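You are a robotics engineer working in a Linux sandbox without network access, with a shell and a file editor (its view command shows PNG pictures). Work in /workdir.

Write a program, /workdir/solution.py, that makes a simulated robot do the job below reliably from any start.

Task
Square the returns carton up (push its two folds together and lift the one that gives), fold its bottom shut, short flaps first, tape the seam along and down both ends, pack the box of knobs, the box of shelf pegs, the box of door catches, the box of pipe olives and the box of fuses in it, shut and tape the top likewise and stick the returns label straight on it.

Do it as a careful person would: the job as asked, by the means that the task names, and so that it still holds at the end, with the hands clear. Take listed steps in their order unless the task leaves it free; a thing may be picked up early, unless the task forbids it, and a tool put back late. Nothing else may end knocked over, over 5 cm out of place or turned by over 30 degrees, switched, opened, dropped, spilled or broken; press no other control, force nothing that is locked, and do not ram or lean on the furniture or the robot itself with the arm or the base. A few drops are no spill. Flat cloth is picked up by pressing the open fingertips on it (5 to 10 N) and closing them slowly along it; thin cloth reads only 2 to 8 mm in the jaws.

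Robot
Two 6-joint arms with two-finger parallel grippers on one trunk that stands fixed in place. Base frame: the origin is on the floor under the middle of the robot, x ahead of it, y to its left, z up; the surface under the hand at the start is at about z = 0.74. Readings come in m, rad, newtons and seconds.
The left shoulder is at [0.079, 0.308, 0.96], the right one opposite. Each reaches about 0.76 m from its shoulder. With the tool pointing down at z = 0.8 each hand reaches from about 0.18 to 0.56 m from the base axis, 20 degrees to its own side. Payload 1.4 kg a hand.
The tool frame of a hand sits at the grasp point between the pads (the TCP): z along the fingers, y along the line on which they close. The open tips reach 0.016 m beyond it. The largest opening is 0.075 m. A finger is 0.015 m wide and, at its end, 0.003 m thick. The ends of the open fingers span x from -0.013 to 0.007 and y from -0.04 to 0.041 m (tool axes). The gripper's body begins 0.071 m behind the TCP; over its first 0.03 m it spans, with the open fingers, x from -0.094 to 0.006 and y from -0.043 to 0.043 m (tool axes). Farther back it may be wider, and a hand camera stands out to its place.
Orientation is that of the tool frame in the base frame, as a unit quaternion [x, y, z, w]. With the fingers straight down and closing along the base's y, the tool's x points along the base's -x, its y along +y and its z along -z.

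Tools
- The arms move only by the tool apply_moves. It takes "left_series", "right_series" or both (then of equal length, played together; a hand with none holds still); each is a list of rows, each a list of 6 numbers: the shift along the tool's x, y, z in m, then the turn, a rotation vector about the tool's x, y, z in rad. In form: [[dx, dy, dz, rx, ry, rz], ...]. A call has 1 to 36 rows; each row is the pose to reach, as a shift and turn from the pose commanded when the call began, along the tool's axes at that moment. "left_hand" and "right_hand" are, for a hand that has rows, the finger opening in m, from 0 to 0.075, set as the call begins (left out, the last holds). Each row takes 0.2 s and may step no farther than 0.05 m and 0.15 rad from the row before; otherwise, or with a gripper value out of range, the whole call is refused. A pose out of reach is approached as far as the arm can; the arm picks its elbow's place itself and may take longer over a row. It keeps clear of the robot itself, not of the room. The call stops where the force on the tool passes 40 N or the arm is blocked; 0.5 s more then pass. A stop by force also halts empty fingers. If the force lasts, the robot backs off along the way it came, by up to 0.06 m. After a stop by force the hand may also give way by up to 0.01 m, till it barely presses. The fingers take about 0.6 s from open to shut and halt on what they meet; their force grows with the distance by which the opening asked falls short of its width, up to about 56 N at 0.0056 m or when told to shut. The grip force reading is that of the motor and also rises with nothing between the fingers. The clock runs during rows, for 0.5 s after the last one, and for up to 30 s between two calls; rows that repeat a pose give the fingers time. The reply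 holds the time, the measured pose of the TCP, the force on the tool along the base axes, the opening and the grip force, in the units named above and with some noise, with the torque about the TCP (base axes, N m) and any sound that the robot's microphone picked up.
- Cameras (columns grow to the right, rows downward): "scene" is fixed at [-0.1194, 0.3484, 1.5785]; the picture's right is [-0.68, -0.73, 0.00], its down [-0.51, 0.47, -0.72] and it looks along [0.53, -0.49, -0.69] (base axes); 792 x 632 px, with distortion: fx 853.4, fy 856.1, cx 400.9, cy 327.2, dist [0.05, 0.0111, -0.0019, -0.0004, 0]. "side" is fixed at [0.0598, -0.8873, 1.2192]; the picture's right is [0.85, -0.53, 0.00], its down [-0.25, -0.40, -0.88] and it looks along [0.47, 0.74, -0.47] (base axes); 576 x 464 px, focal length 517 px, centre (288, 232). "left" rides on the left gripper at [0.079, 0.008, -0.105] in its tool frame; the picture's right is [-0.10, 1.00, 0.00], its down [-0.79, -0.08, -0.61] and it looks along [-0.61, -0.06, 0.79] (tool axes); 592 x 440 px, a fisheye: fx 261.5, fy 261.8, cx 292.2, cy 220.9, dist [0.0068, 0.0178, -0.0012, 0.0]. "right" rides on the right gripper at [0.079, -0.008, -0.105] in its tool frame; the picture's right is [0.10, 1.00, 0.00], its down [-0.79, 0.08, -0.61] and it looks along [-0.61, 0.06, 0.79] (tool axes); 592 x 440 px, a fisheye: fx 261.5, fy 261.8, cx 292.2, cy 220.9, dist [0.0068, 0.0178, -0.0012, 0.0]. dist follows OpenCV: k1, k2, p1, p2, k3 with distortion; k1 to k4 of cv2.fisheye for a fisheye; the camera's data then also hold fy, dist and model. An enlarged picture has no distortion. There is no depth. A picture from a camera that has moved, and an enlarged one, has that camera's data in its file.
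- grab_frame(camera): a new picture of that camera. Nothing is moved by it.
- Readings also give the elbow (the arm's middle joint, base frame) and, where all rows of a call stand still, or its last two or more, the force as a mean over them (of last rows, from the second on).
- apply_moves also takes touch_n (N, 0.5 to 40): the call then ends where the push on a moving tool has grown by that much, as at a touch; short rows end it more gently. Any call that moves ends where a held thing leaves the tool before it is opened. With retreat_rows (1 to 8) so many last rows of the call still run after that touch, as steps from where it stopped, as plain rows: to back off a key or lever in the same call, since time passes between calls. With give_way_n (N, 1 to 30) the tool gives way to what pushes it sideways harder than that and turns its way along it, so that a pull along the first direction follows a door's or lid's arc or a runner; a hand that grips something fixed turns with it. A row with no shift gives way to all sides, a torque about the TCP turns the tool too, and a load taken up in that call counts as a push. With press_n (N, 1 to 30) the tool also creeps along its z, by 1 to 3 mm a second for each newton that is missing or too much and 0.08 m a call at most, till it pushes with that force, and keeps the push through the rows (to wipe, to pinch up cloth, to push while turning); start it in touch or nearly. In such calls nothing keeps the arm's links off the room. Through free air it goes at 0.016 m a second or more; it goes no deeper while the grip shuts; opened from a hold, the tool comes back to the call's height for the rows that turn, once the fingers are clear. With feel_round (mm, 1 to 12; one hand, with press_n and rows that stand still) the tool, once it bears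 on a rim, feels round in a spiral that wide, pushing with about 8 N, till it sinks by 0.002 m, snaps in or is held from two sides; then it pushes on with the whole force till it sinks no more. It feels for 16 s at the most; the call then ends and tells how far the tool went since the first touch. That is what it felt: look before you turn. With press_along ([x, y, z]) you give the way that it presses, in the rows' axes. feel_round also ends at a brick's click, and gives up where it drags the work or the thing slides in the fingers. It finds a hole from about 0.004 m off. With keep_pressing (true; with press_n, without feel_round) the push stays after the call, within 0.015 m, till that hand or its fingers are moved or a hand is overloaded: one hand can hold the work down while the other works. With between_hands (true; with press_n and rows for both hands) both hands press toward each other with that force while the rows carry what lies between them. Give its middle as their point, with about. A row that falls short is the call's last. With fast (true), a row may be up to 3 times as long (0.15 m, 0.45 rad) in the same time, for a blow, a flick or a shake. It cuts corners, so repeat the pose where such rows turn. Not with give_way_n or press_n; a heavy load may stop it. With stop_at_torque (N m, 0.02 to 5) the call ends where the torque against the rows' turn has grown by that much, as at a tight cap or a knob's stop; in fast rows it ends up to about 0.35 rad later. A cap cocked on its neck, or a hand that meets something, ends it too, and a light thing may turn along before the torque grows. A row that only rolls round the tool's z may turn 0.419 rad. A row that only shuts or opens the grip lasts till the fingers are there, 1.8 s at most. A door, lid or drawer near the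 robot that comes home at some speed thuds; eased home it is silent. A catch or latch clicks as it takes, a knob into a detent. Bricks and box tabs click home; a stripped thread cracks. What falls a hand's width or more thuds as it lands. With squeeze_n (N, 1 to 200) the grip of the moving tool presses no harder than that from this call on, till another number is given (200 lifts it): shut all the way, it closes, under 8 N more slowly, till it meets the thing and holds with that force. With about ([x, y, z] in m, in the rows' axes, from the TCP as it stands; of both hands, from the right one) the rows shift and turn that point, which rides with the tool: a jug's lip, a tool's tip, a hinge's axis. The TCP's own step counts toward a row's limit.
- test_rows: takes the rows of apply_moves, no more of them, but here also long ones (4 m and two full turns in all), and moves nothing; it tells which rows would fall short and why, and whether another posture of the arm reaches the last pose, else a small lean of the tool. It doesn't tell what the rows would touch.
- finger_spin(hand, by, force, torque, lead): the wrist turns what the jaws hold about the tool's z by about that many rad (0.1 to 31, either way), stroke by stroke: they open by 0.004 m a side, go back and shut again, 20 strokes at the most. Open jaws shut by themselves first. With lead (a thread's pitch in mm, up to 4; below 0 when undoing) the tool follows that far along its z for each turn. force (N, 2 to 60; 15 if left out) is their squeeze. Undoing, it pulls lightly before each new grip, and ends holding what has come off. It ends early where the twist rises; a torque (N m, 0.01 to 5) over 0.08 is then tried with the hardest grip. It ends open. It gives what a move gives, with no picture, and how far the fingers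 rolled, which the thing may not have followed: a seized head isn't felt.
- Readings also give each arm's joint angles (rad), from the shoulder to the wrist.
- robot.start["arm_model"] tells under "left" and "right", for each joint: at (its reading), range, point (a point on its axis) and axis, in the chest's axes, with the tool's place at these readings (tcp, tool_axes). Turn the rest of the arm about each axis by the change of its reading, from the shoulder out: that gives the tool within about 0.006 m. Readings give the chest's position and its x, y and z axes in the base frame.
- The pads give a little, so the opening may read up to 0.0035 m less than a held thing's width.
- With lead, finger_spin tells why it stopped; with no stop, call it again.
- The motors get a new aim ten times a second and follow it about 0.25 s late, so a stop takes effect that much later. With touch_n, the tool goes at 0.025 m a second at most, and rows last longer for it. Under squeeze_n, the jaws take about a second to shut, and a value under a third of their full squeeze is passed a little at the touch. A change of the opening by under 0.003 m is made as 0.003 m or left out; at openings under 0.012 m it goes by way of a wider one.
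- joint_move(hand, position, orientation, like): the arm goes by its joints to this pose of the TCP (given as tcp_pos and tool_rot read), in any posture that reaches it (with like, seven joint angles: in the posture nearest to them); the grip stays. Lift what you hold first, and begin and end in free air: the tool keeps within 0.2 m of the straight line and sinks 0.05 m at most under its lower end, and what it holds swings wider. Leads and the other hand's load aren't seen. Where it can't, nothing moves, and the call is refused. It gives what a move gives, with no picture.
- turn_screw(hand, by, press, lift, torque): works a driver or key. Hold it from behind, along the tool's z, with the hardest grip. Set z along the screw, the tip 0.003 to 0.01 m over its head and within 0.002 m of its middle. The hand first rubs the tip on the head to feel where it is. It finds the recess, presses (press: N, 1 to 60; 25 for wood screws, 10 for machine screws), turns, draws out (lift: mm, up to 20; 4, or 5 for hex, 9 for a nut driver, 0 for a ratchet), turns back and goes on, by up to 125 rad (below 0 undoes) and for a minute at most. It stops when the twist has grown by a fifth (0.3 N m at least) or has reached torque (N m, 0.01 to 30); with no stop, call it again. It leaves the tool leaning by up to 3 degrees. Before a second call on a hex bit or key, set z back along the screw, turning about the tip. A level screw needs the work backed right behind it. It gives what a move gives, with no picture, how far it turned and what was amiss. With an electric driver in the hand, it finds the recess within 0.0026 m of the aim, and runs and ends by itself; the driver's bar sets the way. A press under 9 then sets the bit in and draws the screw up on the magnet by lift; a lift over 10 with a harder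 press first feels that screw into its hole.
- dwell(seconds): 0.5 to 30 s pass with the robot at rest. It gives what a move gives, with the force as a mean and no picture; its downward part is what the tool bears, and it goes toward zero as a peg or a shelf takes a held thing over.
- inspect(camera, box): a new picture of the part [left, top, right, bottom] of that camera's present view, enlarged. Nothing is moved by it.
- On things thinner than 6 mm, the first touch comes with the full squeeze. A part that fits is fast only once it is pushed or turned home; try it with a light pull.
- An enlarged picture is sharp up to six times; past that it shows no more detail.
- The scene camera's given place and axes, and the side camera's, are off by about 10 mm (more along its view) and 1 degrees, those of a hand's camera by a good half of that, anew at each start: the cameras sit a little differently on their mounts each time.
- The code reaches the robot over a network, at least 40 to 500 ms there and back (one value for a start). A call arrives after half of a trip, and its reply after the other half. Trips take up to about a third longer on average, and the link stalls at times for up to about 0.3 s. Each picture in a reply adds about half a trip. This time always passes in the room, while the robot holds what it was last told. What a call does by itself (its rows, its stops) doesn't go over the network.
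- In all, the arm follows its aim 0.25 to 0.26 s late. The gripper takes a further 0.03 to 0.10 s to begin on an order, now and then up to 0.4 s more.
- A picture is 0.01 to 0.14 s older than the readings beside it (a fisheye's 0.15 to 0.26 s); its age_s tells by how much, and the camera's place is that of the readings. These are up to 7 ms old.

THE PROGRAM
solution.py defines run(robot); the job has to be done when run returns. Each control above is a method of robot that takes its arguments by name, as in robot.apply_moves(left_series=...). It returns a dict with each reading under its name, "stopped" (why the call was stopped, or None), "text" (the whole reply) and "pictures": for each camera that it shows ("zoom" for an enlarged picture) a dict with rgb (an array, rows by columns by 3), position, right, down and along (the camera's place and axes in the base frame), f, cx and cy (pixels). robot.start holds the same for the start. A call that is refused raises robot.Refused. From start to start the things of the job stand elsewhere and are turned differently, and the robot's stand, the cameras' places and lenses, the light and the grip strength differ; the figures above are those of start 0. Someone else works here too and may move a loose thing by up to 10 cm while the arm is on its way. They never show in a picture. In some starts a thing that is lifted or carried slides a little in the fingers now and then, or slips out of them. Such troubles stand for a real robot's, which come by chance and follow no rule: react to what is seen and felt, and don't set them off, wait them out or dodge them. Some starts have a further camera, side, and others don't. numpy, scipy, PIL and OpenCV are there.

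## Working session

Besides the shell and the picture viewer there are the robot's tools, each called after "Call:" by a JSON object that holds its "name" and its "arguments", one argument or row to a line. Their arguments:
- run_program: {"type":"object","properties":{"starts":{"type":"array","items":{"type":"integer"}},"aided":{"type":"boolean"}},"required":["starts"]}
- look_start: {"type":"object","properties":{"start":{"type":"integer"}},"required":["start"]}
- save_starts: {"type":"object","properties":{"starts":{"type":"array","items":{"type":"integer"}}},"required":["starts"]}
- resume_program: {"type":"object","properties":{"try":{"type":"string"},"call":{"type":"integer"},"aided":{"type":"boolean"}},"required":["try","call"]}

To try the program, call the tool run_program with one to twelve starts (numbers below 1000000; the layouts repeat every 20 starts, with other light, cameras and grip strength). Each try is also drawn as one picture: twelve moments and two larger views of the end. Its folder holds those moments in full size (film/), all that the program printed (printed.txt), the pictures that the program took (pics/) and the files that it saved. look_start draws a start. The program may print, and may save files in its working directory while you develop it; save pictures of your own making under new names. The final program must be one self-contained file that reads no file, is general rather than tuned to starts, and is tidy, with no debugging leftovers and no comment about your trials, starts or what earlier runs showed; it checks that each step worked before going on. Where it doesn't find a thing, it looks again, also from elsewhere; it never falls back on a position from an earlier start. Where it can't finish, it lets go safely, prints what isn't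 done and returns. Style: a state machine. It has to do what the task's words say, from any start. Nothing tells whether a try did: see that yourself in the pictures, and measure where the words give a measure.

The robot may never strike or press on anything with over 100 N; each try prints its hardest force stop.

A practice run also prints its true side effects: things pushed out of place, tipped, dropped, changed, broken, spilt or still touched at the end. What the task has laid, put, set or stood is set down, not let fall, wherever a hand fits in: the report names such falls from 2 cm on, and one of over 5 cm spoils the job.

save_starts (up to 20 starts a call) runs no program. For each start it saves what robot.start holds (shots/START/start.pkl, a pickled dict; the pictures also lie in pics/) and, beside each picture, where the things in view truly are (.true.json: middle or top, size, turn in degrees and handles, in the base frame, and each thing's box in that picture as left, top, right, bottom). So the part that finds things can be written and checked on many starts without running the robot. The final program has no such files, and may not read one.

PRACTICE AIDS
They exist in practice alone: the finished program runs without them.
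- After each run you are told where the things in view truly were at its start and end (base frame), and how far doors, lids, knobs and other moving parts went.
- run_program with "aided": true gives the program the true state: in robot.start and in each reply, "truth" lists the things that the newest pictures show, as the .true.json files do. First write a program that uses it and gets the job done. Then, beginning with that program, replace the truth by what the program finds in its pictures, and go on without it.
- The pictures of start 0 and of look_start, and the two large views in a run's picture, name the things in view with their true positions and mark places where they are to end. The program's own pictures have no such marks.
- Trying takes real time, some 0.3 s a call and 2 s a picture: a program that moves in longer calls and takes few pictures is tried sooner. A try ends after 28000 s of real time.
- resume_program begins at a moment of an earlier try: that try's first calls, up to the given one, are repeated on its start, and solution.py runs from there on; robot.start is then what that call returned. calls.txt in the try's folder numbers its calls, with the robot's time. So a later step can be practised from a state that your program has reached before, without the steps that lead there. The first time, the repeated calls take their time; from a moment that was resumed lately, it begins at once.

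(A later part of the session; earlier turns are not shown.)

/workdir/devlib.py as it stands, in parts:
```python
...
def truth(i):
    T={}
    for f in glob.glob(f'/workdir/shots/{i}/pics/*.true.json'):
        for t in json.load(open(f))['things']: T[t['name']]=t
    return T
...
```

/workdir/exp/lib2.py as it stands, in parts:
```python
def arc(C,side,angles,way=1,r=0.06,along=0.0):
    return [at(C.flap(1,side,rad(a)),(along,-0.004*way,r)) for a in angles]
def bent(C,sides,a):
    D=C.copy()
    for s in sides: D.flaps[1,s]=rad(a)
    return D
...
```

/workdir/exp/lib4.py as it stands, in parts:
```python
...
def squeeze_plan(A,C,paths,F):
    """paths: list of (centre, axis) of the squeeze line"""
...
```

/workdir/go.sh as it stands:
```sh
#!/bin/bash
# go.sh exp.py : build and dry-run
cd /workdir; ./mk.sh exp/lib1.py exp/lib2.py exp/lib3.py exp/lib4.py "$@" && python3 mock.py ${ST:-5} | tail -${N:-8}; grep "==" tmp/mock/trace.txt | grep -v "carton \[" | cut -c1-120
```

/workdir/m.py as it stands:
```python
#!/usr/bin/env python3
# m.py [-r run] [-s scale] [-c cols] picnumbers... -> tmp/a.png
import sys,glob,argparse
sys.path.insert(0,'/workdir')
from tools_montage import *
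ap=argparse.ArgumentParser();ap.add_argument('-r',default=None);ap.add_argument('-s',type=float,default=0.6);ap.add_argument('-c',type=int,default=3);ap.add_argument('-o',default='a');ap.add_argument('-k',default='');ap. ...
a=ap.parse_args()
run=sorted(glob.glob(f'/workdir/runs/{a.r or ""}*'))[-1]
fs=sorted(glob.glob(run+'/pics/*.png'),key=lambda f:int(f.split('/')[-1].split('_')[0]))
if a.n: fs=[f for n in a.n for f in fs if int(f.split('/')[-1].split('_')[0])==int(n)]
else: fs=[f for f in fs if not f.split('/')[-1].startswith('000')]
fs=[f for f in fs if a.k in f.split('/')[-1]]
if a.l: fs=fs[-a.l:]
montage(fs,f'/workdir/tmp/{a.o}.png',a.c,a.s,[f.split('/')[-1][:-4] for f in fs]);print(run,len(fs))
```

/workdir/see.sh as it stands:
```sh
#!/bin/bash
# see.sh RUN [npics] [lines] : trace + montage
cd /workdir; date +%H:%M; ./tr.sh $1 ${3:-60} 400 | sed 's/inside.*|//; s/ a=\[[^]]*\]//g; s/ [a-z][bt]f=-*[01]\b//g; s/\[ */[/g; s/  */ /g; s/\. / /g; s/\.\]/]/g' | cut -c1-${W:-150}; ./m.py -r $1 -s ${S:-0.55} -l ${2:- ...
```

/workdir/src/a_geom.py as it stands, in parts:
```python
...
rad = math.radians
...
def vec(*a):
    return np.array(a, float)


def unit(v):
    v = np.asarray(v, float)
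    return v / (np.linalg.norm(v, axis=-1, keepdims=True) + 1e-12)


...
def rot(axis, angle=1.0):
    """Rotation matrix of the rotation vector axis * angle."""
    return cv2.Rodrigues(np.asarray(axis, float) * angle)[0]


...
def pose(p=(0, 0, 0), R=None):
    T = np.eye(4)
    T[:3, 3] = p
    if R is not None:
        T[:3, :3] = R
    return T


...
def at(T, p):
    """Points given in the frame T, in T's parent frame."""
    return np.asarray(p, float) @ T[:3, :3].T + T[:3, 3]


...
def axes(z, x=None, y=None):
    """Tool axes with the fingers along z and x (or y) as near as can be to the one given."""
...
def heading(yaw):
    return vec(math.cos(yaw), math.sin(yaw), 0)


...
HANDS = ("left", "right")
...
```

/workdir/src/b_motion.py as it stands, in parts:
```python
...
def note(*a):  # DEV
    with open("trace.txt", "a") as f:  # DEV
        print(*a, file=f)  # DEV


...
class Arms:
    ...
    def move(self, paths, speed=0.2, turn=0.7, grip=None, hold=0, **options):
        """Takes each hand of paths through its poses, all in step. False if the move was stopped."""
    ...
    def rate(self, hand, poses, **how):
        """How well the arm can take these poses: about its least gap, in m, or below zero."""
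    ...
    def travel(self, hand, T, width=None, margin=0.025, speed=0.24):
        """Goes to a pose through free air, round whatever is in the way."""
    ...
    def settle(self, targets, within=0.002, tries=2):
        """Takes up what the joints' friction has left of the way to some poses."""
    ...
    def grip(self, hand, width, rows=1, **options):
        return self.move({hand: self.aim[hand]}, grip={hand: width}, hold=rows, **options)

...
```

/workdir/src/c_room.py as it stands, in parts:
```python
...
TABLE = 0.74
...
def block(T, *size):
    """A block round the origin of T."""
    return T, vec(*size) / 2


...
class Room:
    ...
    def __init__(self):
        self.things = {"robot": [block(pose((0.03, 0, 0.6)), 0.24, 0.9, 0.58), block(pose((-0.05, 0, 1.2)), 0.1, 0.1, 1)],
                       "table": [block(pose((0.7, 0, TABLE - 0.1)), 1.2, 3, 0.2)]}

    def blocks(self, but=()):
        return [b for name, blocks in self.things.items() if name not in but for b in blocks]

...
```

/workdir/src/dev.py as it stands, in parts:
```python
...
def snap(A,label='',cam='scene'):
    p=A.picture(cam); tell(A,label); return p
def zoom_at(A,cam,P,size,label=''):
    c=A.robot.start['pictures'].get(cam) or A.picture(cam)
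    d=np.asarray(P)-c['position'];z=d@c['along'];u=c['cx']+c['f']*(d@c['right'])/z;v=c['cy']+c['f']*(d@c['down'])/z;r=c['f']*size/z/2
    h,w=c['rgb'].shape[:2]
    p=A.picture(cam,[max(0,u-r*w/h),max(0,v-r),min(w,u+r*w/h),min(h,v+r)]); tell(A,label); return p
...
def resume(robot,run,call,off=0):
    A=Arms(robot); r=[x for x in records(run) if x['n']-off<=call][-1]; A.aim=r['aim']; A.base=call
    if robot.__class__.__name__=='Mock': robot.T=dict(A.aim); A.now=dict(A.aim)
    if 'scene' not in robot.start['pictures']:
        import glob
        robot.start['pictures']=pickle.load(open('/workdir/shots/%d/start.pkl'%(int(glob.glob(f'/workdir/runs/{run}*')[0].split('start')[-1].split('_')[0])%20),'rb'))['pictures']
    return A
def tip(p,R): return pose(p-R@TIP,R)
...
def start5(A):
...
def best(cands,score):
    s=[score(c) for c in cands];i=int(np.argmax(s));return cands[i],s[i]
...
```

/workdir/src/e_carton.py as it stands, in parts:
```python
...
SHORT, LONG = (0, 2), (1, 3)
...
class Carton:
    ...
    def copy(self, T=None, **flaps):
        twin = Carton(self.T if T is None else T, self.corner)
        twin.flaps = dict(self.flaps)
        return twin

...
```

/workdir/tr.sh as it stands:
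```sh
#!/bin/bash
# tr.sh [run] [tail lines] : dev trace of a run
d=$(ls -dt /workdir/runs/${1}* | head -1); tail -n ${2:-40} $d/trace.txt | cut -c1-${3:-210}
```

View /workdir/tmp/a.png

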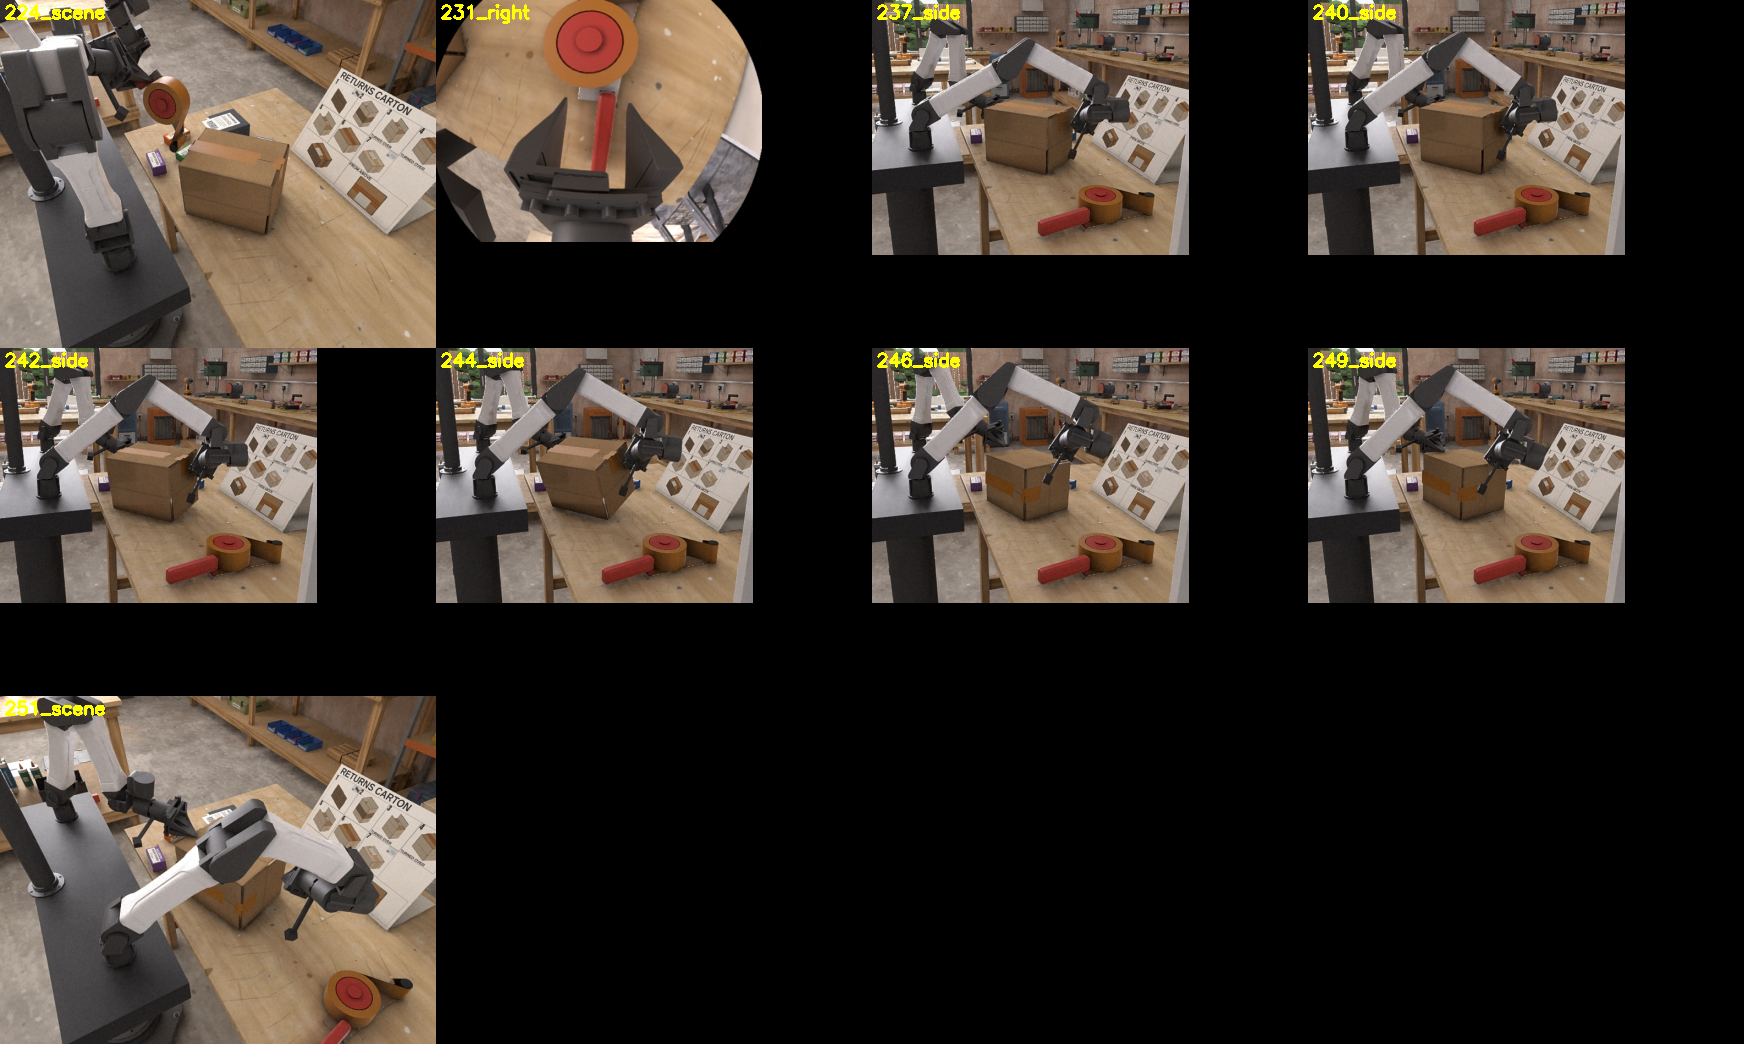

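```bash
cd /workdir
cat > exp/e28.py <<'E'
def true_pose(A):
    c=A.truth['returns carton'];return c
def run(robot):
    A=resume(robot,'040',185); G0=start5(A)
    C=Carton(pose((0.411,-0.188,0.876),rot(Z,rad(-48))),rad(90));C=bent(bent(C,SHORT,90),LONG,90)
    A.room.things['carton']=C.blocks()
    a=C.T[:3,0];y=C.T[:3,1];p=at(C.T,(0,-0.04,-0.02))
    P=[p+h*Z+d*y for h,d in ((0.02,0.012),(0.04,0.03),(0.052,0.045),(0.06,0.055),(0.066,0.06),(0.04,0.06),(0.005,0.06))]
    S=squeeze_plan(A,C,[(p,a),(P[4],a),(P[-1],a)],9)
    for h,T in S(p,a,0,0.025).items(): A.travel(h,T,0)
    A.settle(S(p,a,0,0.025))
    A.move(S(p,a),speed=0.05);A.move(S(p,a,9),speed=0.05);snap(A,'squeezed','side')
    for q in P:
        A.move(S(q,a,9),speed=0.04);zoom_at(A,'side',p+0.03*Z,0.35,f'lift')
    A.move(S(q,a,0,0.02),speed=0.05);snap(A,'free','scene')
E
./go.sh exp/e28.py
```

```text
sim time 24.700000000000003 calls 22
== squeeze left [-60.  80. -30.] 0.021632873407929416
== squeeze right [75. 70. 30.] 0.01711793282195579
```

Call:
{"name": "resume_program", "arguments": {
  "try": "040_start5",
  "call": 185,
  "aided": true
}}

```text
start 5: the program ran to its end; ended at 395 s after 24 calls; force stops 0; side effects: none; picture: runs/041_start5/film.png
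truly, at the start (base frame, m): returns carton middle [0.425, -0.195, 0.742], turned -90.0 degrees; box of knobs middle [0.269, 0.078, 0.758], turned -95.0 degrees; returns carton inside top [0.38, -0.195, 0.828], turned -90.0 degrees; box of shelf pegs middle [0.381, 0.075, 0.755], turned -163.0 degrees; box of door catches middle [0.388, 0.18, 0.757], turned 10.0 degrees; box of pipe olives middle [0.635, -0.014, 0.756], turned 130.0 degrees; box of fuses middle [0.55, -0.007, 0.754], turned 2.0 degrees; returns label middle [0.53, 0.105, 0.815], turned -90.0 degrees; returns carton left bottom flap middle [0.335, -0.16, 0.749], turned to 0.0 degrees (shut 90.0, open 0.0); returns carton front bottom flap middle [0.331, -0.195, 0.742], turned to 0.0 degrees (shut 90.0, open 0.0); returns carton left wall middle [0.425, -0.16, 0.749], turned to 2.0 degrees (shut 90.0, open 0.0); returns carton back bottom flap middle [0.331, -0.365, 0.752], turned to 0.0 degrees (shut 90.0, open 0.0); returns carton right bottom flap middle [0.335, -0.4, 0.745], turned to -0.0 degrees (shut 90.0, open 0.0); returns carton back wall middle [0.425, -0.365, 0.752], turned to 178.0 degrees (shut 90.0, open 0.0); returns carton left top flap middle [0.515, -0.16, 0.749], turned to 0.0 degrees (shut 90.0, open 0.0); returns carton front top flap middle [0.519, -0.195, 0.742], turned to 0.0 degrees (shut 90.0, open 0.0)
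truly, at the end (base frame, m): returns carton middle [0.439, -0.161, 0.915], turned -51.0 degrees; box of knobs middle [0.269, 0.078, 0.758], turned -95.0 degrees; returns carton inside top [0.473, -0.133, 0.829], turned -51.0 degrees; box of shelf pegs middle [0.381, 0.075, 0.755], turned -163.0 degrees; box of door catches middle [0.388, 0.18, 0.757], turned 10.0 degrees; box of pipe olives middle [0.635, -0.014, 0.756], turned 130.0 degrees; box of fuses middle [0.55, -0.007, 0.754], turned 2.0 degrees; returns label middle [0.53, 0.105, 0.815], turned -90.0 degrees; returns carton left wall middle [0.364, -0.069, 0.828], turned to 88.0 degrees (shut 90.0, open 0.0); returns carton right wall middle [0.517, -0.258, 0.829], turned to 88.0 degrees (shut 90.0, open 0.0); returns carton left top flap middle [0.294, -0.125, 0.828], turned to 0.0 degrees (shut 90.0, open 0.0); returns carton right top flap middle [0.447, -0.315, 0.829], turned to -0.0 degrees (shut 90.0, open 0.0); returns carton right bottom flap middle [0.522, -0.199, 0.827], turned to 97.3 degrees (shut 90.0, open 0.0); returns carton left bottom flap middle [0.427, -0.073, 0.83], turned to 90.0 degrees (shut 90.0, open 0.0); returns carton front bottom flap middle [0.478, -0.13, 0.872], turned to 90.2 degrees (shut 90.0, open 0.0); returns carton front top flap middle [0.366, -0.22, 0.915], turned to 0.8 degrees (shut 90.0, open 0.0)
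truly, parts that move: returns carton left bottom flap turns from 90 (shut) to 0 (open) degrees: 0 at the start, 0 to 90 on the way, 90 at the end; returns carton front bottom flap turns from 90 (shut) to 0 (open) degrees: 0 at the start, 0 to 90.2 on the way, 90.2 at the end; returns carton left wall turns from 90 (shut) to 0 (open) degrees: 2 at the start, 2 to 88.1 on the way, 88 at the end; returns carton back bottom flap turns from 90 (shut) to 0 (open) degrees: 0 at the start, 0 to 90.3 on the way, 90.3 at the end; returns carton right bottom flap turns from 90 (shut) to 0 (open) degrees: -0 at the start, -0 to 100 on the way, 97.3 at the end; returns carton back wall turns from 90 (shut) to 0 (open) degrees: 178 at the start, 92 to 178 on the way, 92 at the end; returns carton left top flap turns from 90 (shut) to 0 (open) degrees: 0 at the start, 0 to 0 on the way, 0 at the end; returns carton front top flap turns from 90 (shut) to 0 (open) degrees: 0 at the start, 0 to 0.8 on the way, 0.8 at the end
```

```bash
cd /workdir && S=0.65 ./see.sh 041 8 45
```

```text
13:57
== squeeze left [-60 80 -30] 0.021632873407929416
== squeeze right [75 70 30] 0.01711793282195579
 [186] t=367.6 l p=[0.28 -0.09 0.862] e=[5 2 3] F=[0 -0 3] w=0.0 | left hand out of reach, approached as far as the arm can: row 12 (row 12: the arm w
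 [187] t=372.2 r p=[0.435 -0.413 0.862] e=[-1 -3 1] F=[-1 1 0] w=0.0
 [188] t=374.5 r p=[0.476 -0.342 0.863] e=[-0 -3 1] F=[0 0 -0] w=0.0
 [189] t=375.5 l p=[0.278 -0.091 0.861] e=[3 1 2] F=[1 -1 1] w=0.0 r p=[0.476 -0.338 0.862] e=[0 -2 2] F=[-3 2 -0] w=0.0 | left hand out of reach, app
 [190] t=376.4 l p=[0.278 -0.091 0.86 ] e=[3 1 2] F=[0 -0 0] w=0.0 | left hand out of reach, approached as far as the arm can: row 1 (row 1: the arm w
 [191] t=377.7 l p=[0.29 -0.107 0.86 ] e=[-2 3 1] F=[-1 2 -0] w=0.0 r p=[0.462 -0.324 0.857] e=[3 -4 -4] F=[2 -3 -1] w=0.0
 [192] t=379.5 l p=[0.293 -0.107 0.861] e=[-21 12 -37] F=[-7 9 3] w=0.0 r p=[0.46 -0.322 0.857] e=[29 -27 -11] F=[6 -6 -1] w=0.0
== squeezed [193] carton [0.348, -0.245, 0.877] yaw -48.0 tilt 90 lw=88 rw=88 rbf=100 lbf=90 fbf=90
 [194] t=381.4 l p=[0.301 -0.101 0.87 ] e=[-22 9 -47] F=[-5 5 -4] w=0.0 r p=[0.467 -0.316 0.873] e=[26 -30 -15] F=[4 -7 -0] w=0.0
== lift [195] carton [0.355, -0.238, 0.892] yaw -48.0 tilt 94 lw=88 rw=88 rbf=100 lbf=90 fbf=90
 [196] t=383.3 l p=[0.314 -0.09 0.891] e=[-21 8 -45] F=[-7 6 -2] w=0.0 r p=[0.48 -0.304 0.893] e=[25 -31 -16] F=[5 -8 -1] w=0.0
== lift [197] carton [0.374, -0.222, 0.922] yaw -48.0 tilt 107 lw=88 rw=88 rbf=100 lbf=90 fbf=90
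 [198] t=385.1 l p=[0.327 -0.08 0.906] e=[-19 7 -42] F=[-6 5 -4] w=0.0 r p=[0.493 -0.294 0.906] e=[26 -32 -15] F=[5 -6 -2] w=0.0
== lift [199] carton [0.393, -0.207, 0.943] yaw -48.0 tilt 118 lw=88 rw=88 rbf=100 lbf=90 fbf=90
 [200] t=386.8 l p=[0.334 -0.071 0.913] e=[-20 9 -42] F=[-6 6 -2] w=0.0 r p=[0.498 -0.287 0.912] e=[24 -32 -18] F=[3 -5 -1] w=0.0
== lift [201] carton [0.405, -0.195, 0.954] yaw -48.0 tilt 126 lw=88 rw=88 rbf=100 lbf=90 fbf=90
 [202] t=388.4 l p=[0.336 -0.067 0.917] e=[-20 9 -43] F=[-6 7 -2] w=0.0 r p=[0.502 -0.283 0.919] e=[24 -31 -17] F=[4 -5 -1] w=0.0
== lift [203] carton [0.46, -0.148, 0.95] yaw -50.0 tilt 161 lw=88 rw=88 lbf=90 rbf=98 fbf=90
 [204] t=390.2 l p=[0.339 -0.068 0.901] e=[-18 9 -35] F=[-6 7 1] w=0.0 r p=[0.504 -0.283 0.904] e=[27 -32 -5] F=[5 -7 1] w=0.0
== lift [205] carton [0.465, -0.146, 0.931] yaw -50.0 tilt 157 lw=88 rw=88 lbf=90 rbf=97 fbf=90
 [206] t=392.3 l p=[0.339 -0.073 0.883] e=[-20 6 -18] F=[-7 8 3] w=0.0 r p=[0.511 -0.282 0.893] e=[35 -31 20] F=[4 -6 5] w=0.0
== lift [207] carton [0.465, -0.146, 0.922] yaw -48.0 tilt 158 lw=88 rw=88 lbf=90 rbf=97 fbf=90
 [208] t=394.8 l p=[0.322 -0.056 0.864] e=[-1 -1 0] F=[0 -1 -2] w=0.0 r p=[0.516 -0.291 0.87 ] e=[-1 4 4] F=[-2 3 0] w=0.0
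== free [209] carton [0.439, -0.161, 0.915] yaw -51.0 tilt 180 lw=88 rw=88 rbf=97 lbf=90 fbf=90
```

View /workdir/tmp/a.png

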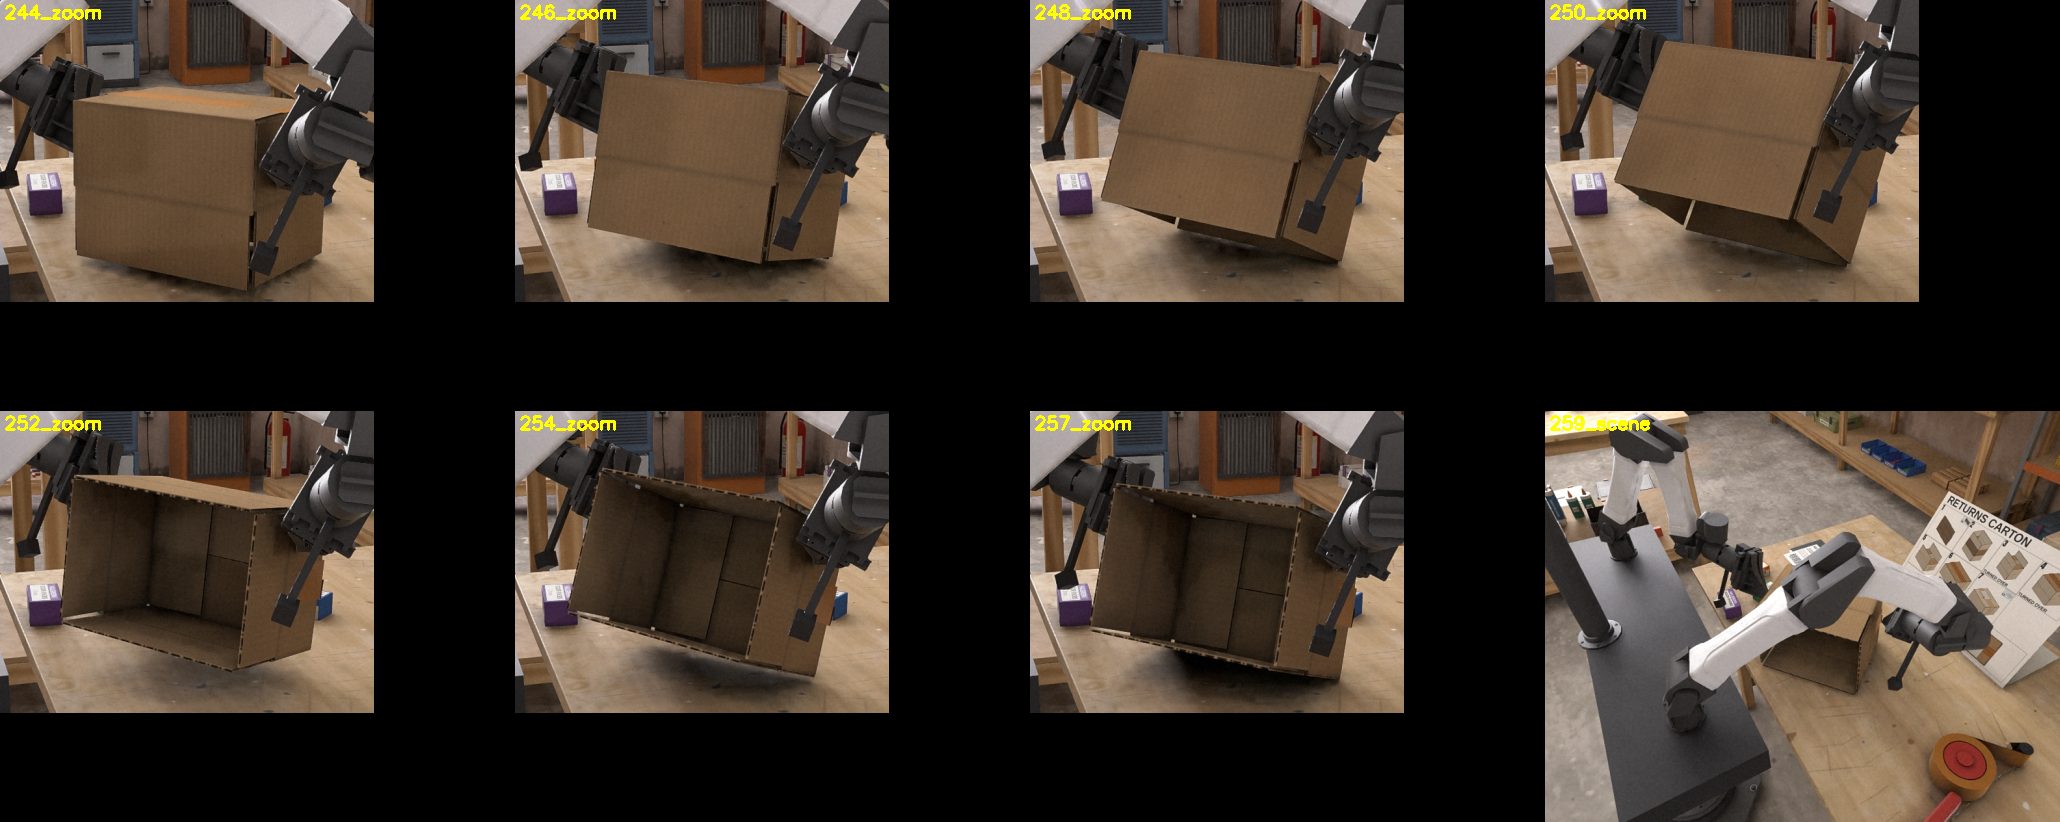

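```bash
cd /workdir
python3 - <<'E'
import pickle
f=open('/workdir/runs/041_start5/log.pkl','rb')
while True:
    try: r=pickle.load(f)
    except EOFError: break
    for k,v in r['reply'].items():
        if k.startswith('left hand'): print(r['n'],k,v, r['reply']['left_joint angles'])
E
cat > exp/e29.py <<'E'
def run(robot):
    A=resume(robot,'040',185); G0=start5(A)
    C=Carton(pose((0.411,-0.188,0.876),rot(Z,rad(-48))),rad(90));C=bent(bent(C,SHORT,90),LONG,90)
    A.room.things['carton']=C.blocks()
    a=C.T[:3,0];y=C.T[:3,1];p=at(C.T,(0,-0.033,-0.032))
    a1=heading(rad(-62));y1=np.cross(Z,a1);end=vec(0.40,-0.15,TABLE+0.086)+0.033*y1
    up=[p+h*Z+d*y for h,d in ((0.025,0.015),(0.045,0.035),(0.068,0.05))]
    corner=end-0.12*y1;corner[2]=TABLE;r=math.hypot(0.12,0.086)
    arc_=[corner+(r-0.008)*(Z*math.cos(rad(t))+y1*math.sin(rad(t))) for t in (-12,0,12,24,36,46,54)]
    over=arc_[0].copy();over[2]=up[-1][2]
    S=squeeze_plan(A,C,[(p,a),(up[-1],a),(over,a1),(arc_[-1],a1)],9)
    for h,T in S(p,a,0,0.025).items(): A.travel(h,T,0)
    A.settle(S(p,a,0,0.025))
    def go(P,**k): A.move({h:[q[h] for q in P] for h in HANDS},**k)
    A.move(S(p,a),speed=0.05);A.move(S(p,a,9),speed=0.05)
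    go([S(q,a,9) for q in up],speed=0.04);snap(A,'lifted','side')
    go([S(up[-1]+(over-up[-1])*s,unit(a+(a1-a)*s),9) for s in (0.33,0.66,1)],speed=0.06);snap(A,'carried','side')
    go([S(q,a1,9) for q in arc_[:3]],speed=0.04);snap(A,'rolling','side')
    go([S(q,a1,9) for q in arc_[3:]],speed=0.04);snap(A,'rolled','side')
    A.move(S(arc_[-1],a1,0,0.02),speed=0.05);snap(A,'free','scene')
E
./go.sh exp/e29.py
```

```text
186 left hand out of reach, approached as far as the arm can row 12 (row 12: the arm would meet the robot's body; short by 0.004 m and 0.017 rad) [0.99, 0.534, 0.0, 2.588, -1.363, 1.518, 0.525]
189 left hand out of reach, approached as far as the arm can row 1 (row 1: the arm would meet the robot's body; short by 0.004 m and 0.017 rad) [0.993, 0.541, 0.0, 2.59, -1.375, 1.52, 0.522]
190 left hand out of reach, approached as far as the arm can row 1 (row 1: the arm would meet the robot's body; short by 0.004 m and 0.017 rad) [0.993, 0.541, 0.0, 2.59, -1.375, 1.518, 0.522]
sim time 25.3 calls 14
== squeeze left [-60.  70.  30.] 0.021191580824489985
== squeeze right [  75.   70. -180.] 0.016415363242229884
```

```bash
cd /workdir && sed -i 's/block(pose((0.03, 0, 0.6)), 0.24, 0.9, 0.58)/block(pose((0.03, 0, 0.6)), 0.265, 0.92, 0.6)/' src/c_room.py && ./go.sh exp/e29.py
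```

```text
sim time 25.3 calls 14
== squeeze left [-60.  70.  30.] 0.021191580824489985
== squeeze right [  75.   70. -180.] 0.016415363242229884
```

Call:
{"name": "resume_program", "arguments": {
  "try": "040_start5",
  "call": 185,
  "aided": true
}}

```text
start 5: the program ran to its end; ended at 394 s after 15 calls; force stops 0; side effects: none; picture: runs/042_start5/film.png
truly, at the start (base frame, m): returns carton middle [0.425, -0.195, 0.742], turned -90.0 degrees; box of knobs middle [0.269, 0.078, 0.758], turned -95.0 degrees; returns carton inside top [0.38, -0.195, 0.828], turned -90.0 degrees; box of shelf pegs middle [0.381, 0.075, 0.755], turned -163.0 degrees; box of door catches middle [0.388, 0.18, 0.757], turned 10.0 degrees; box of pipe olives middle [0.635, -0.014, 0.756], turned 130.0 degrees; box of fuses middle [0.55, -0.007, 0.754], turned 2.0 degrees; returns label middle [0.53, 0.105, 0.815], turned -90.0 degrees; returns carton left bottom flap middle [0.335, -0.16, 0.749], turned to 0.0 degrees (shut 90.0, open 0.0); returns carton front bottom flap middle [0.331, -0.195, 0.742], turned to 0.0 degrees (shut 90.0, open 0.0); returns carton left wall middle [0.425, -0.16, 0.749], turned to 2.0 degrees (shut 90.0, open 0.0); returns carton back bottom flap middle [0.331, -0.365, 0.752], turned to 0.0 degrees (shut 90.0, open 0.0); returns carton right bottom flap middle [0.335, -0.4, 0.745], turned to -0.0 degrees (shut 90.0, open 0.0); returns carton back wall middle [0.425, -0.365, 0.752], turned to 178.0 degrees (shut 90.0, open 0.0); returns carton left top flap middle [0.515, -0.16, 0.749], turned to 0.0 degrees (shut 90.0, open 0.0); returns carton front top flap middle [0.519, -0.195, 0.742], turned to 0.0 degrees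 (shut 90.0, open 0.0)
truly, at the end (base frame, m): returns carton middle [0.479, -0.107, 0.792], turned -60.0 degrees; box of knobs middle [0.269, 0.078, 0.758], turned -95.0 degrees; box of shelf pegs middle [0.381, 0.075, 0.755], turned -163.0 degrees; box of door catches middle [0.388, 0.18, 0.757], turned 10.0 degrees; box of pipe olives middle [0.635, -0.014, 0.756], turned 130.0 degrees; box of fuses middle [0.55, -0.007, 0.754], turned 2.0 degrees; returns label middle [0.53, 0.105, 0.815], turned -90.0 degrees; returns carton right wall middle [0.466, -0.258, 0.792], turned to 88.0 degrees (shut 90.0, open 0.0); returns carton left wall middle [0.344, -0.047, 0.792], turned to 88.0 degrees (shut 90.0, open 0.0); returns carton right top flap middle [0.466, -0.258, 0.882], turned to -0.0 degrees (shut 90.0, open 0.0); returns carton left top flap middle [0.344, -0.047, 0.882], turned to 0.0 degrees (shut 90.0, open 0.0); returns carton right bottom flap middle [0.443, -0.221, 0.75], turned to 95.9 degrees (shut 90.0, open 0.0); returns carton left bottom flap middle [0.367, -0.084, 0.746], turned to 89.9 degrees (shut 90.0, open 0.0); returns carton front top flap middle [0.479, -0.107, 0.886], turned to 0.7 degrees (shut 90.0, open 0.0); returns carton front bottom flap middle [0.442, -0.128, 0.742], turned to 90.2 degrees (shut 90.0, open 0.0); returns carton back bottom flap middle [0.369, -0.177, 0.742], turned to 90.2 degrees (shut 90.0, open 0.0)
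truly, parts that move: returns carton left bottom flap turns from 90 (shut) to 0 (open) degrees: 0 at the start, 0 to 90 on the way, 89.9 at the end; returns carton front bottom flap turns from 90 (shut) to 0 (open) degrees: 0 at the start, 0 to 90.2 on the way, 90.2 at the end; returns carton left wall turns from 90 (shut) to 0 (open) degrees: 2 at the start, 2 to 88.1 on the way, 88 at the end; returns carton back bottom flap turns from 90 (shut) to 0 (open) degrees: 0 at the start, 0 to 90.3 on the way, 90.2 at the end; returns carton right bottom flap turns from 90 (shut) to 0 (open) degrees: -0 at the start, -0 to 100 on the way, 95.9 at the end; returns carton back wall turns from 90 (shut) to 0 (open) degrees: 178 at the start, 92 to 178 on the way, 92 at the end; returns carton left top flap turns from 90 (shut) to 0 (open) degrees: 0 at the start, 0 to 0 on the way, 0 at the end; returns carton front top flap turns from 90 (shut) to 0 (open) degrees: 0 at the start, 0 to 0.7 on the way, 0.7 at the end
```

```bash
cd /workdir && S=0.6 C=3 ./see.sh 042 6 45
```

```text
14:11
== squeeze left [-60 70 30] 0.021191580824489985
== squeeze right [75 70 -180] 0.016415363242229884
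 [186] t=367.8 l p=[0.284 -0.089 0.853] e=[3 -1 4] F=[-1 -1 2] w=0.0
 [187] t=370.9 r p=[0.482 -0.335 0.852] e=[1 -1 2] F=[-2 1 1] w=0.0
 [188] t=372.0 l p=[0.281 -0.088 0.851] e=[3 -1 4] F=[-0 -1 2] w=0.0 r p=[0.481 -0.334 0.85 ] e=[1 -1 3] F=[-1 0 1] w=0.0
 [189] t=373.5 l p=[0.293 -0.103 0.849] e=[-4 3 -0] F=[-1 3 -0] w=0.0 r p=[0.465 -0.318 0.844] e=[1 -3 -5] F=[3 -4 -2] w=0.0
 [190] t=375.4 l p=[0.295 -0.104 0.85 ] e=[-22 21 -47] F=[-6 6 3] w=0.0 r p=[0.464 -0.316 0.846] e=[19 -21 5] F=[6 -7 -1] w=0.0
 [191] t=378.5 l p=[0.329 -0.073 0.907] e=[-23 15 -57] F=[-7 5 -2] w=0.0 r p=[0.5 -0.282 0.915] e=[13 -21 2] F=[5 -7 -1] w=0.0
== lifted [192] carton [0.469, -0.133, 0.876] yaw -45.0 tilt 94 rw=88 lw=88 rbf=96 lbf=90 fbf=90 bbf=90
 [193] t=382.6 l p=[0.231 -0.085 0.91 ] e=[-8 21 -50] F=[-3 5 -2] w=0.0 r p=[0.358 -0.328 0.923] e=[25 -17 6] F=[6 -8 1] w=0.0
== carried [194] carton [0.366, -0.168, 0.907] yaw -58.0 tilt 113 rw=88 lw=88 rbf=96 lbf=90 fbf=90
 [195] t=386.3 l p=[0.278 -0.058 0.879] e=[-14 24 -50] F=[-6 7 -1] w=0.0 r p=[0.403 -0.301 0.89 ] e=[18 -20 11] F=[3 -6 1] w=0.0
== rolling [196] carton [0.413, -0.14, 0.883] yaw -60.0 tilt 120 rw=88 lw=88 rbf=96 lbf=90 fbf=90 bbf=90
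 [197] t=390.6 l p=[0.352 -0.02 0.833] e=[-17 24 -41] F=[-8 9 -1] w=0.0 r p=[0.478 -0.263 0.834] e=[17 -25 10] F=[4 -7 1] w=0.0
== rolled [198] carton [0.479, -0.108, 0.797] yaw -60.0 tilt 90 rw=88 lw=88 rbf=96 lbf=90 fbf=90 bbf=90
 [199] t=393.2 l p=[0.347 -0.001 0.825] e=[-2 -2 -2] F=[-1 -1 -0] w=0.0 r p=[0.486 -0.274 0.83 ] e=[0 3 3] F=[-2 3 1] w=0.0
== free [200] carton [0.479, -0.107, 0.792] yaw -60.0 tilt 90 rw=88 lw=88 rbf=96 lbf=90 fbf=90 bbf=90
```

View /workdir/tmp/a.png

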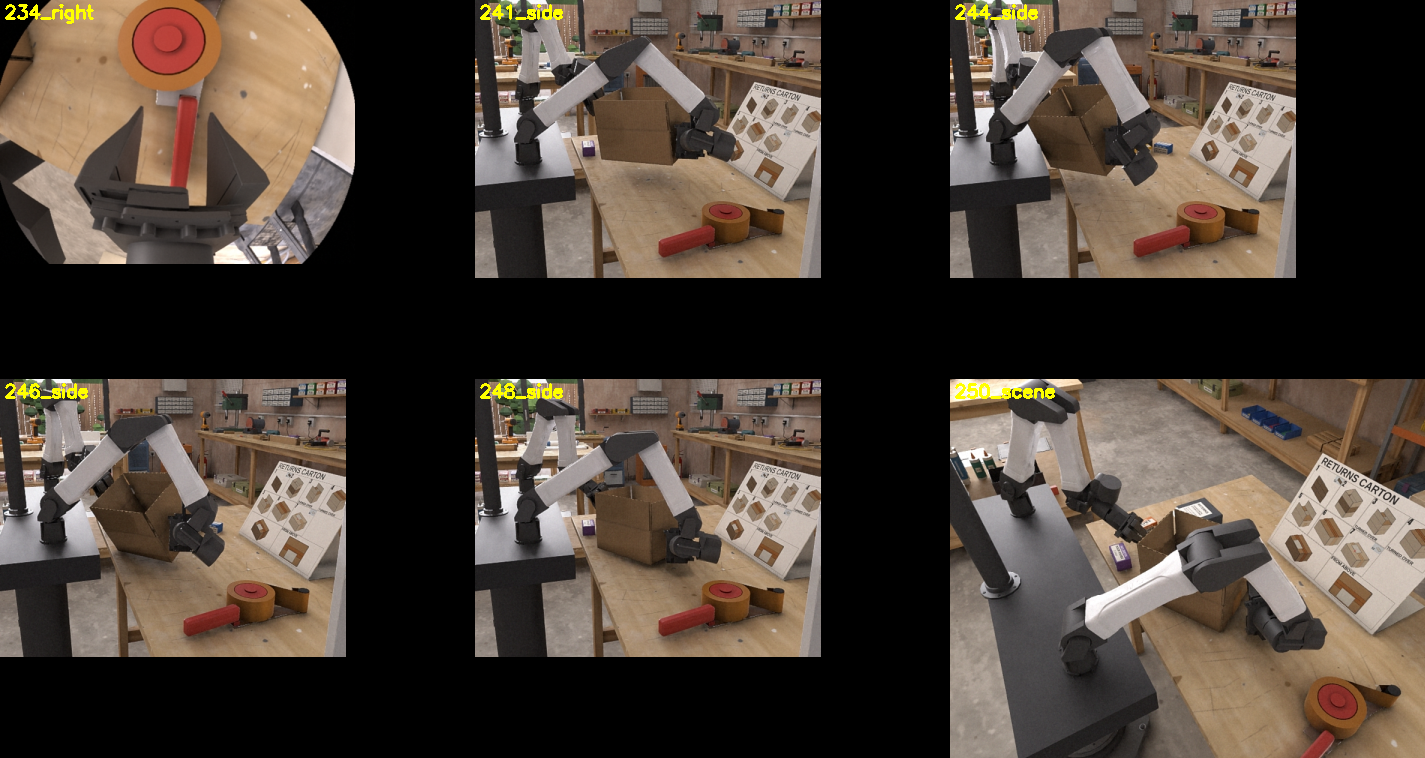

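```bash
cd /workdir
cat > exp/e30.py <<'E'
def run(robot):
    A=resume(robot,'040',185); G0=start5(A)
    C=Carton(pose((0.411,-0.188,0.876),rot(Z,rad(-48))),rad(90));C=bent(bent(C,SHORT,90),LONG,90)
    A.room.things['carton']=C.blocks()
    zoom_at(A,'scene',(0.72,-0.3,0.85),0.3,'card')
    Lb=pose((0.53,0.105,0.815),rot(Z,0))
    A.room.things['feeder']=[block(pose((0.556,0.105,0.777)),0.106,0.12,0.074)]
    def H(c,x,z=0): return tip(at(Lb,(x,0,z)),axes(X*math.cos(c[0])-Z*math.sin(c[0]),y=c[1]*Z))
    c,s=best([(rad(p),k) for p in (10,15,20,25) for k in(1,-1)],lambda c:min(0.01,A.rate('left',[H(c,-0.04),H(c,-0.09),H(c,-0.06,0.08)],touching=('feeder',),width=0.03))-0.01*c[0]);note('== label',c,s)
    A.travel('left',H(c,-0.085),0.03,margin=0.012);A.settle({'left':H(c,-0.085)});snap(A,'before','left')
    A.move({'left':H(c,-0.04)},speed=0.05);A.settle({'left':H(c,-0.04)});snap(A,'in','left');zoom_at(A,'scene',Lb[:3,3],0.2,'in')
    A.grip('left',0,3,squeeze_n=30);snap(A,'shut','left')
    for x,z in ((-0.045,0.02),(-0.055,0.045),(-0.07,0.08),(-0.08,0.14)):
        A.move({'left':H(c,x,z)},speed=0.04);snap(A,'peel','left');note(A.truth.get('returns label'))
    zoom_at(A,'scene',Lb[:3,3]+0.1*Z,0.3,'up');zoom_at(A,'side',Lb[:3,3]+0.12*Z,0.3,'up')
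E
./go.sh exp/e30.py
```

```text
sim time 13.3 calls 18
== label (0.2617993877991494, 1) 0.007382006122008506
```

Call:
{"name": "resume_program", "arguments": {
  "try": "040_start5",
  "call": 185,
  "aided": true
}}

```text
start 5: the program ran to its end; ended at 383 s after 20 calls; force stops 0; side effects: rt label is still touched; picture: runs/043_start5/film.png
truly, at the start (base frame, m): returns carton middle [0.425, -0.195, 0.742], turned -90.0 degrees; box of knobs middle [0.269, 0.078, 0.758], turned -95.0 degrees; returns carton inside top [0.38, -0.195, 0.828], turned -90.0 degrees; box of shelf pegs middle [0.381, 0.075, 0.755], turned -163.0 degrees; box of door catches middle [0.388, 0.18, 0.757], turned 10.0 degrees; box of pipe olives middle [0.635, -0.014, 0.756], turned 130.0 degrees; box of fuses middle [0.55, -0.007, 0.754], turned 2.0 degrees; returns label middle [0.53, 0.105, 0.815], turned -90.0 degrees; returns carton left bottom flap middle [0.335, -0.16, 0.749], turned to 0.0 degrees (shut 90.0, open 0.0); returns carton front bottom flap middle [0.331, -0.195, 0.742], turned to 0.0 degrees (shut 90.0, open 0.0); returns carton left wall middle [0.425, -0.16, 0.749], turned to 2.0 degrees (shut 90.0, open 0.0); returns carton back bottom flap middle [0.331, -0.365, 0.752], turned to 0.0 degrees (shut 90.0, open 0.0); returns carton right bottom flap middle [0.335, -0.4, 0.745], turned to -0.0 degrees (shut 90.0, open 0.0); returns carton back wall middle [0.425, -0.365, 0.752], turned to 178.0 degrees (shut 90.0, open 0.0); returns carton left top flap middle [0.515, -0.16, 0.749], turned to 0.0 degrees (shut 90.0, open 0.0); returns carton front top flap middle [0.519, -0.195, 0.742], turned to 0.0 degrees (shut 90.0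, open 0.0)
truly, at the end (base frame, m): returns carton middle [0.348, -0.245, 0.876], turned -48.0 degrees; box of knobs middle [0.269, 0.078, 0.758], turned -95.0 degrees; box of shelf pegs middle [0.381, 0.075, 0.755], turned -163.0 degrees; box of door catches middle [0.388, 0.18, 0.757], turned 10.0 degrees; box of pipe olives middle [0.635, -0.014, 0.756], turned 130.0 degrees; box of fuses middle [0.55, -0.007, 0.754], turned 2.0 degrees; returns label middle [0.483, 0.108, 0.928], turned -92.0 degrees; red tape gun middle [0.448, -0.606, 0.769], turned 12.0 degrees; label feeder middle [0.556, 0.105, 0.777], turned -90.0 degrees; returns carton left wall middle [0.333, -0.098, 0.876], turned to 88.0 degrees (shut 90.0, open 0.0); returns carton left bottom flap middle [0.361, -0.131, 0.923], turned to 90.0 degrees (shut 90.0, open 0.0); returns carton back wall middle [0.481, -0.133, 0.876], turned to 92.0 degrees (shut 90.0, open 0.0); returns carton back bottom flap middle [0.449, -0.162, 0.927], turned to 90.3 degrees (shut 90.0, open 0.0); returns carton left top flap middle [0.333, -0.098, 0.787], turned to 0.0 degrees (shut 90.0, open 0.0); returns carton back top flap middle [0.48, -0.134, 0.783], turned to 0.6 degrees (shut 90.0, open 0.0); returns carton front bottom flap middle [0.38, -0.216, 0.927], turned to 90.2 degrees (shut 90.0, open 0.0)
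truly, parts that move: returns carton left bottom flap turns from 90 (shut) to 0 (open) degrees: 0 at the start, 0 to 90 on the way, 90 at the end; returns carton front bottom flap turns from 90 (shut) to 0 (open) degrees: 0 at the start, 0 to 90.2 on the way, 90.2 at the end; returns carton left wall turns from 90 (shut) to 0 (open) degrees: 2 at the start, 2 to 88 on the way, 88 at the end; returns carton back bottom flap turns from 90 (shut) to 0 (open) degrees: 0 at the start, 0 to 90.3 on the way, 90.3 at the end; returns carton right bottom flap turns from 90 (shut) to 0 (open) degrees: -0 at the start, -0 to 100 on the way, 100 at the end; returns carton back wall turns from 90 (shut) to 0 (open) degrees: 178 at the start, 92 to 178 on the way, 92 at the end; returns carton left top flap turns from 90 (shut) to 0 (open) degrees: 0 at the start, 0 to 0 on the way, 0 at the end; returns carton front top flap turns from 90 (shut) to 0 (open) degrees: 0 at the start, 0 to 0.7 on the way, 0.7 at the end
```

```bash
cd /workdir && S=0.62 C=4 W=260 ./see.sh 043 11 45
```

```text
14:17
== card [186] carton [0.348, -0.245, 0.876] yaw -48.0 tilt 90 rw=88 rbf=100 lw=88 fbf=90
== label (0.2617993877991494, 1) 0.007382006122008506
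 [187] t=365.6 l p=[0.432 0.102 0.822] e=[3 -2 3] F=[-1 -1 2] w=30.0
 [188] t=366.7 l p=[0.429 0.105 0.819] e=[2 -3 2] F=[1 -1 2] w=30.0
== before [189] carton [0.348, -0.245, 0.876] yaw -48.0 tilt 90 lw=88 bw=92 lbf=90 bbf=90 fbf=90
 [190] t=368.9 l p=[0.474 0.103 0.823] e=[-0 -2 4] F=[-1 -0 1] w=30.0
 [191] t=370.1 l p=[0.475 0.104 0.821] e=[1 -3 6] F=[-1 0 0] w=30.0
== in [192] carton [0.348, -0.245, 0.876] yaw -48.0 tilt 90 bw=92 lw=88 lbf=90 bbf=90 fbf=90
== in [193] carton [0.348, -0.245, 0.876] yaw -48.0 tilt 90 bw=92 lw=88 lbf=90 bbf=90 fbf=90
 [194] t=373.1 l p=[0.476 0.104 0.824] e=[1 -3 10] F=[-1 0 1] w=0.4
== shut [195] carton [0.348, -0.245, 0.876] yaw -48.0 tilt 90 bw=92 lw=88 lbf=90 bbf=90 fbf=90
 [196] t=375.0 l p=[0.472 0.104 0.836] e=[2 -1 -3] F=[0 -0 -1] w=0.4
== peel [197] carton [0.348, -0.245, 0.876] yaw -48.0 tilt 90 bw=92 lw=88 lbf=90 bbf=90 fbf=90
{'name': 'returns label', 'centre': [0.527, 0.107, 0.829], 'size': [0.076, 0.114, 0.0], 'yaw': -91.0, 'tilt': 14, 'foot_top_z': [0.815, 0.843]}
 [198] t=376.9 l p=[0.462 0.104 0.861] e=[2 -1 -3] F=[1 -1 -2] w=0.4
== peel [199] carton [0.348, -0.245, 0.876] yaw -48.0 tilt 90 bw=92 lw=88 lbf=90 bbf=90 fbf=90
{'name': 'returns label', 'centre': [0.513, 0.107, 0.841], 'size': [0.076, 0.114, 0.0], 'yaw': -92.0, 'tilt': 27, 'foot_top_z': [0.815, 0.868]}
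 [200] t=379.1 l p=[0.447 0.103 0.897] e=[2 -2 -2] F=[0 -1 -2] w=0.4
== peel [201] carton [0.348, -0.245, 0.876] yaw -48.0 tilt 90 lw=88 bw=92 lbf=90 bbf=90 fbf=90
{'name': 'returns label', 'centre': [0.496, 0.106, 0.874], 'size': [0.076, 0.114, 0.0], 'yaw': -92.0, 'tilt': 31, 'foot_top_z': [0.844, 0.904]}
 [202] t=381.7 l p=[0.434 0.106 0.952] e=[-0 1 -7] F=[-1 1 -3] w=0.4
== peel [203] carton [0.348, -0.245, 0.876] yaw -48.0 tilt 90 lw=88 lbf=90 bw=92 bbf=90 fbf=90
{'name': 'returns label', 'centre': [0.483, 0.109, 0.928], 'size': [0.076, 0.114, 0.0], 'yaw': -92.0, 'tilt': 32, 'foot_top_z': [0.897, 0.959]}
== up [204] carton [0.348, -0.245, 0.876] yaw -48.0 tilt 90 lw=88 lbf=90 bw=92 bbf=90 fbf=90
== up [205] carton [0.348, -0.245, 0.876] yaw -48.0 tilt 90 lw=88 lbf=90 bw=92 bbf=90 fbf=90
```

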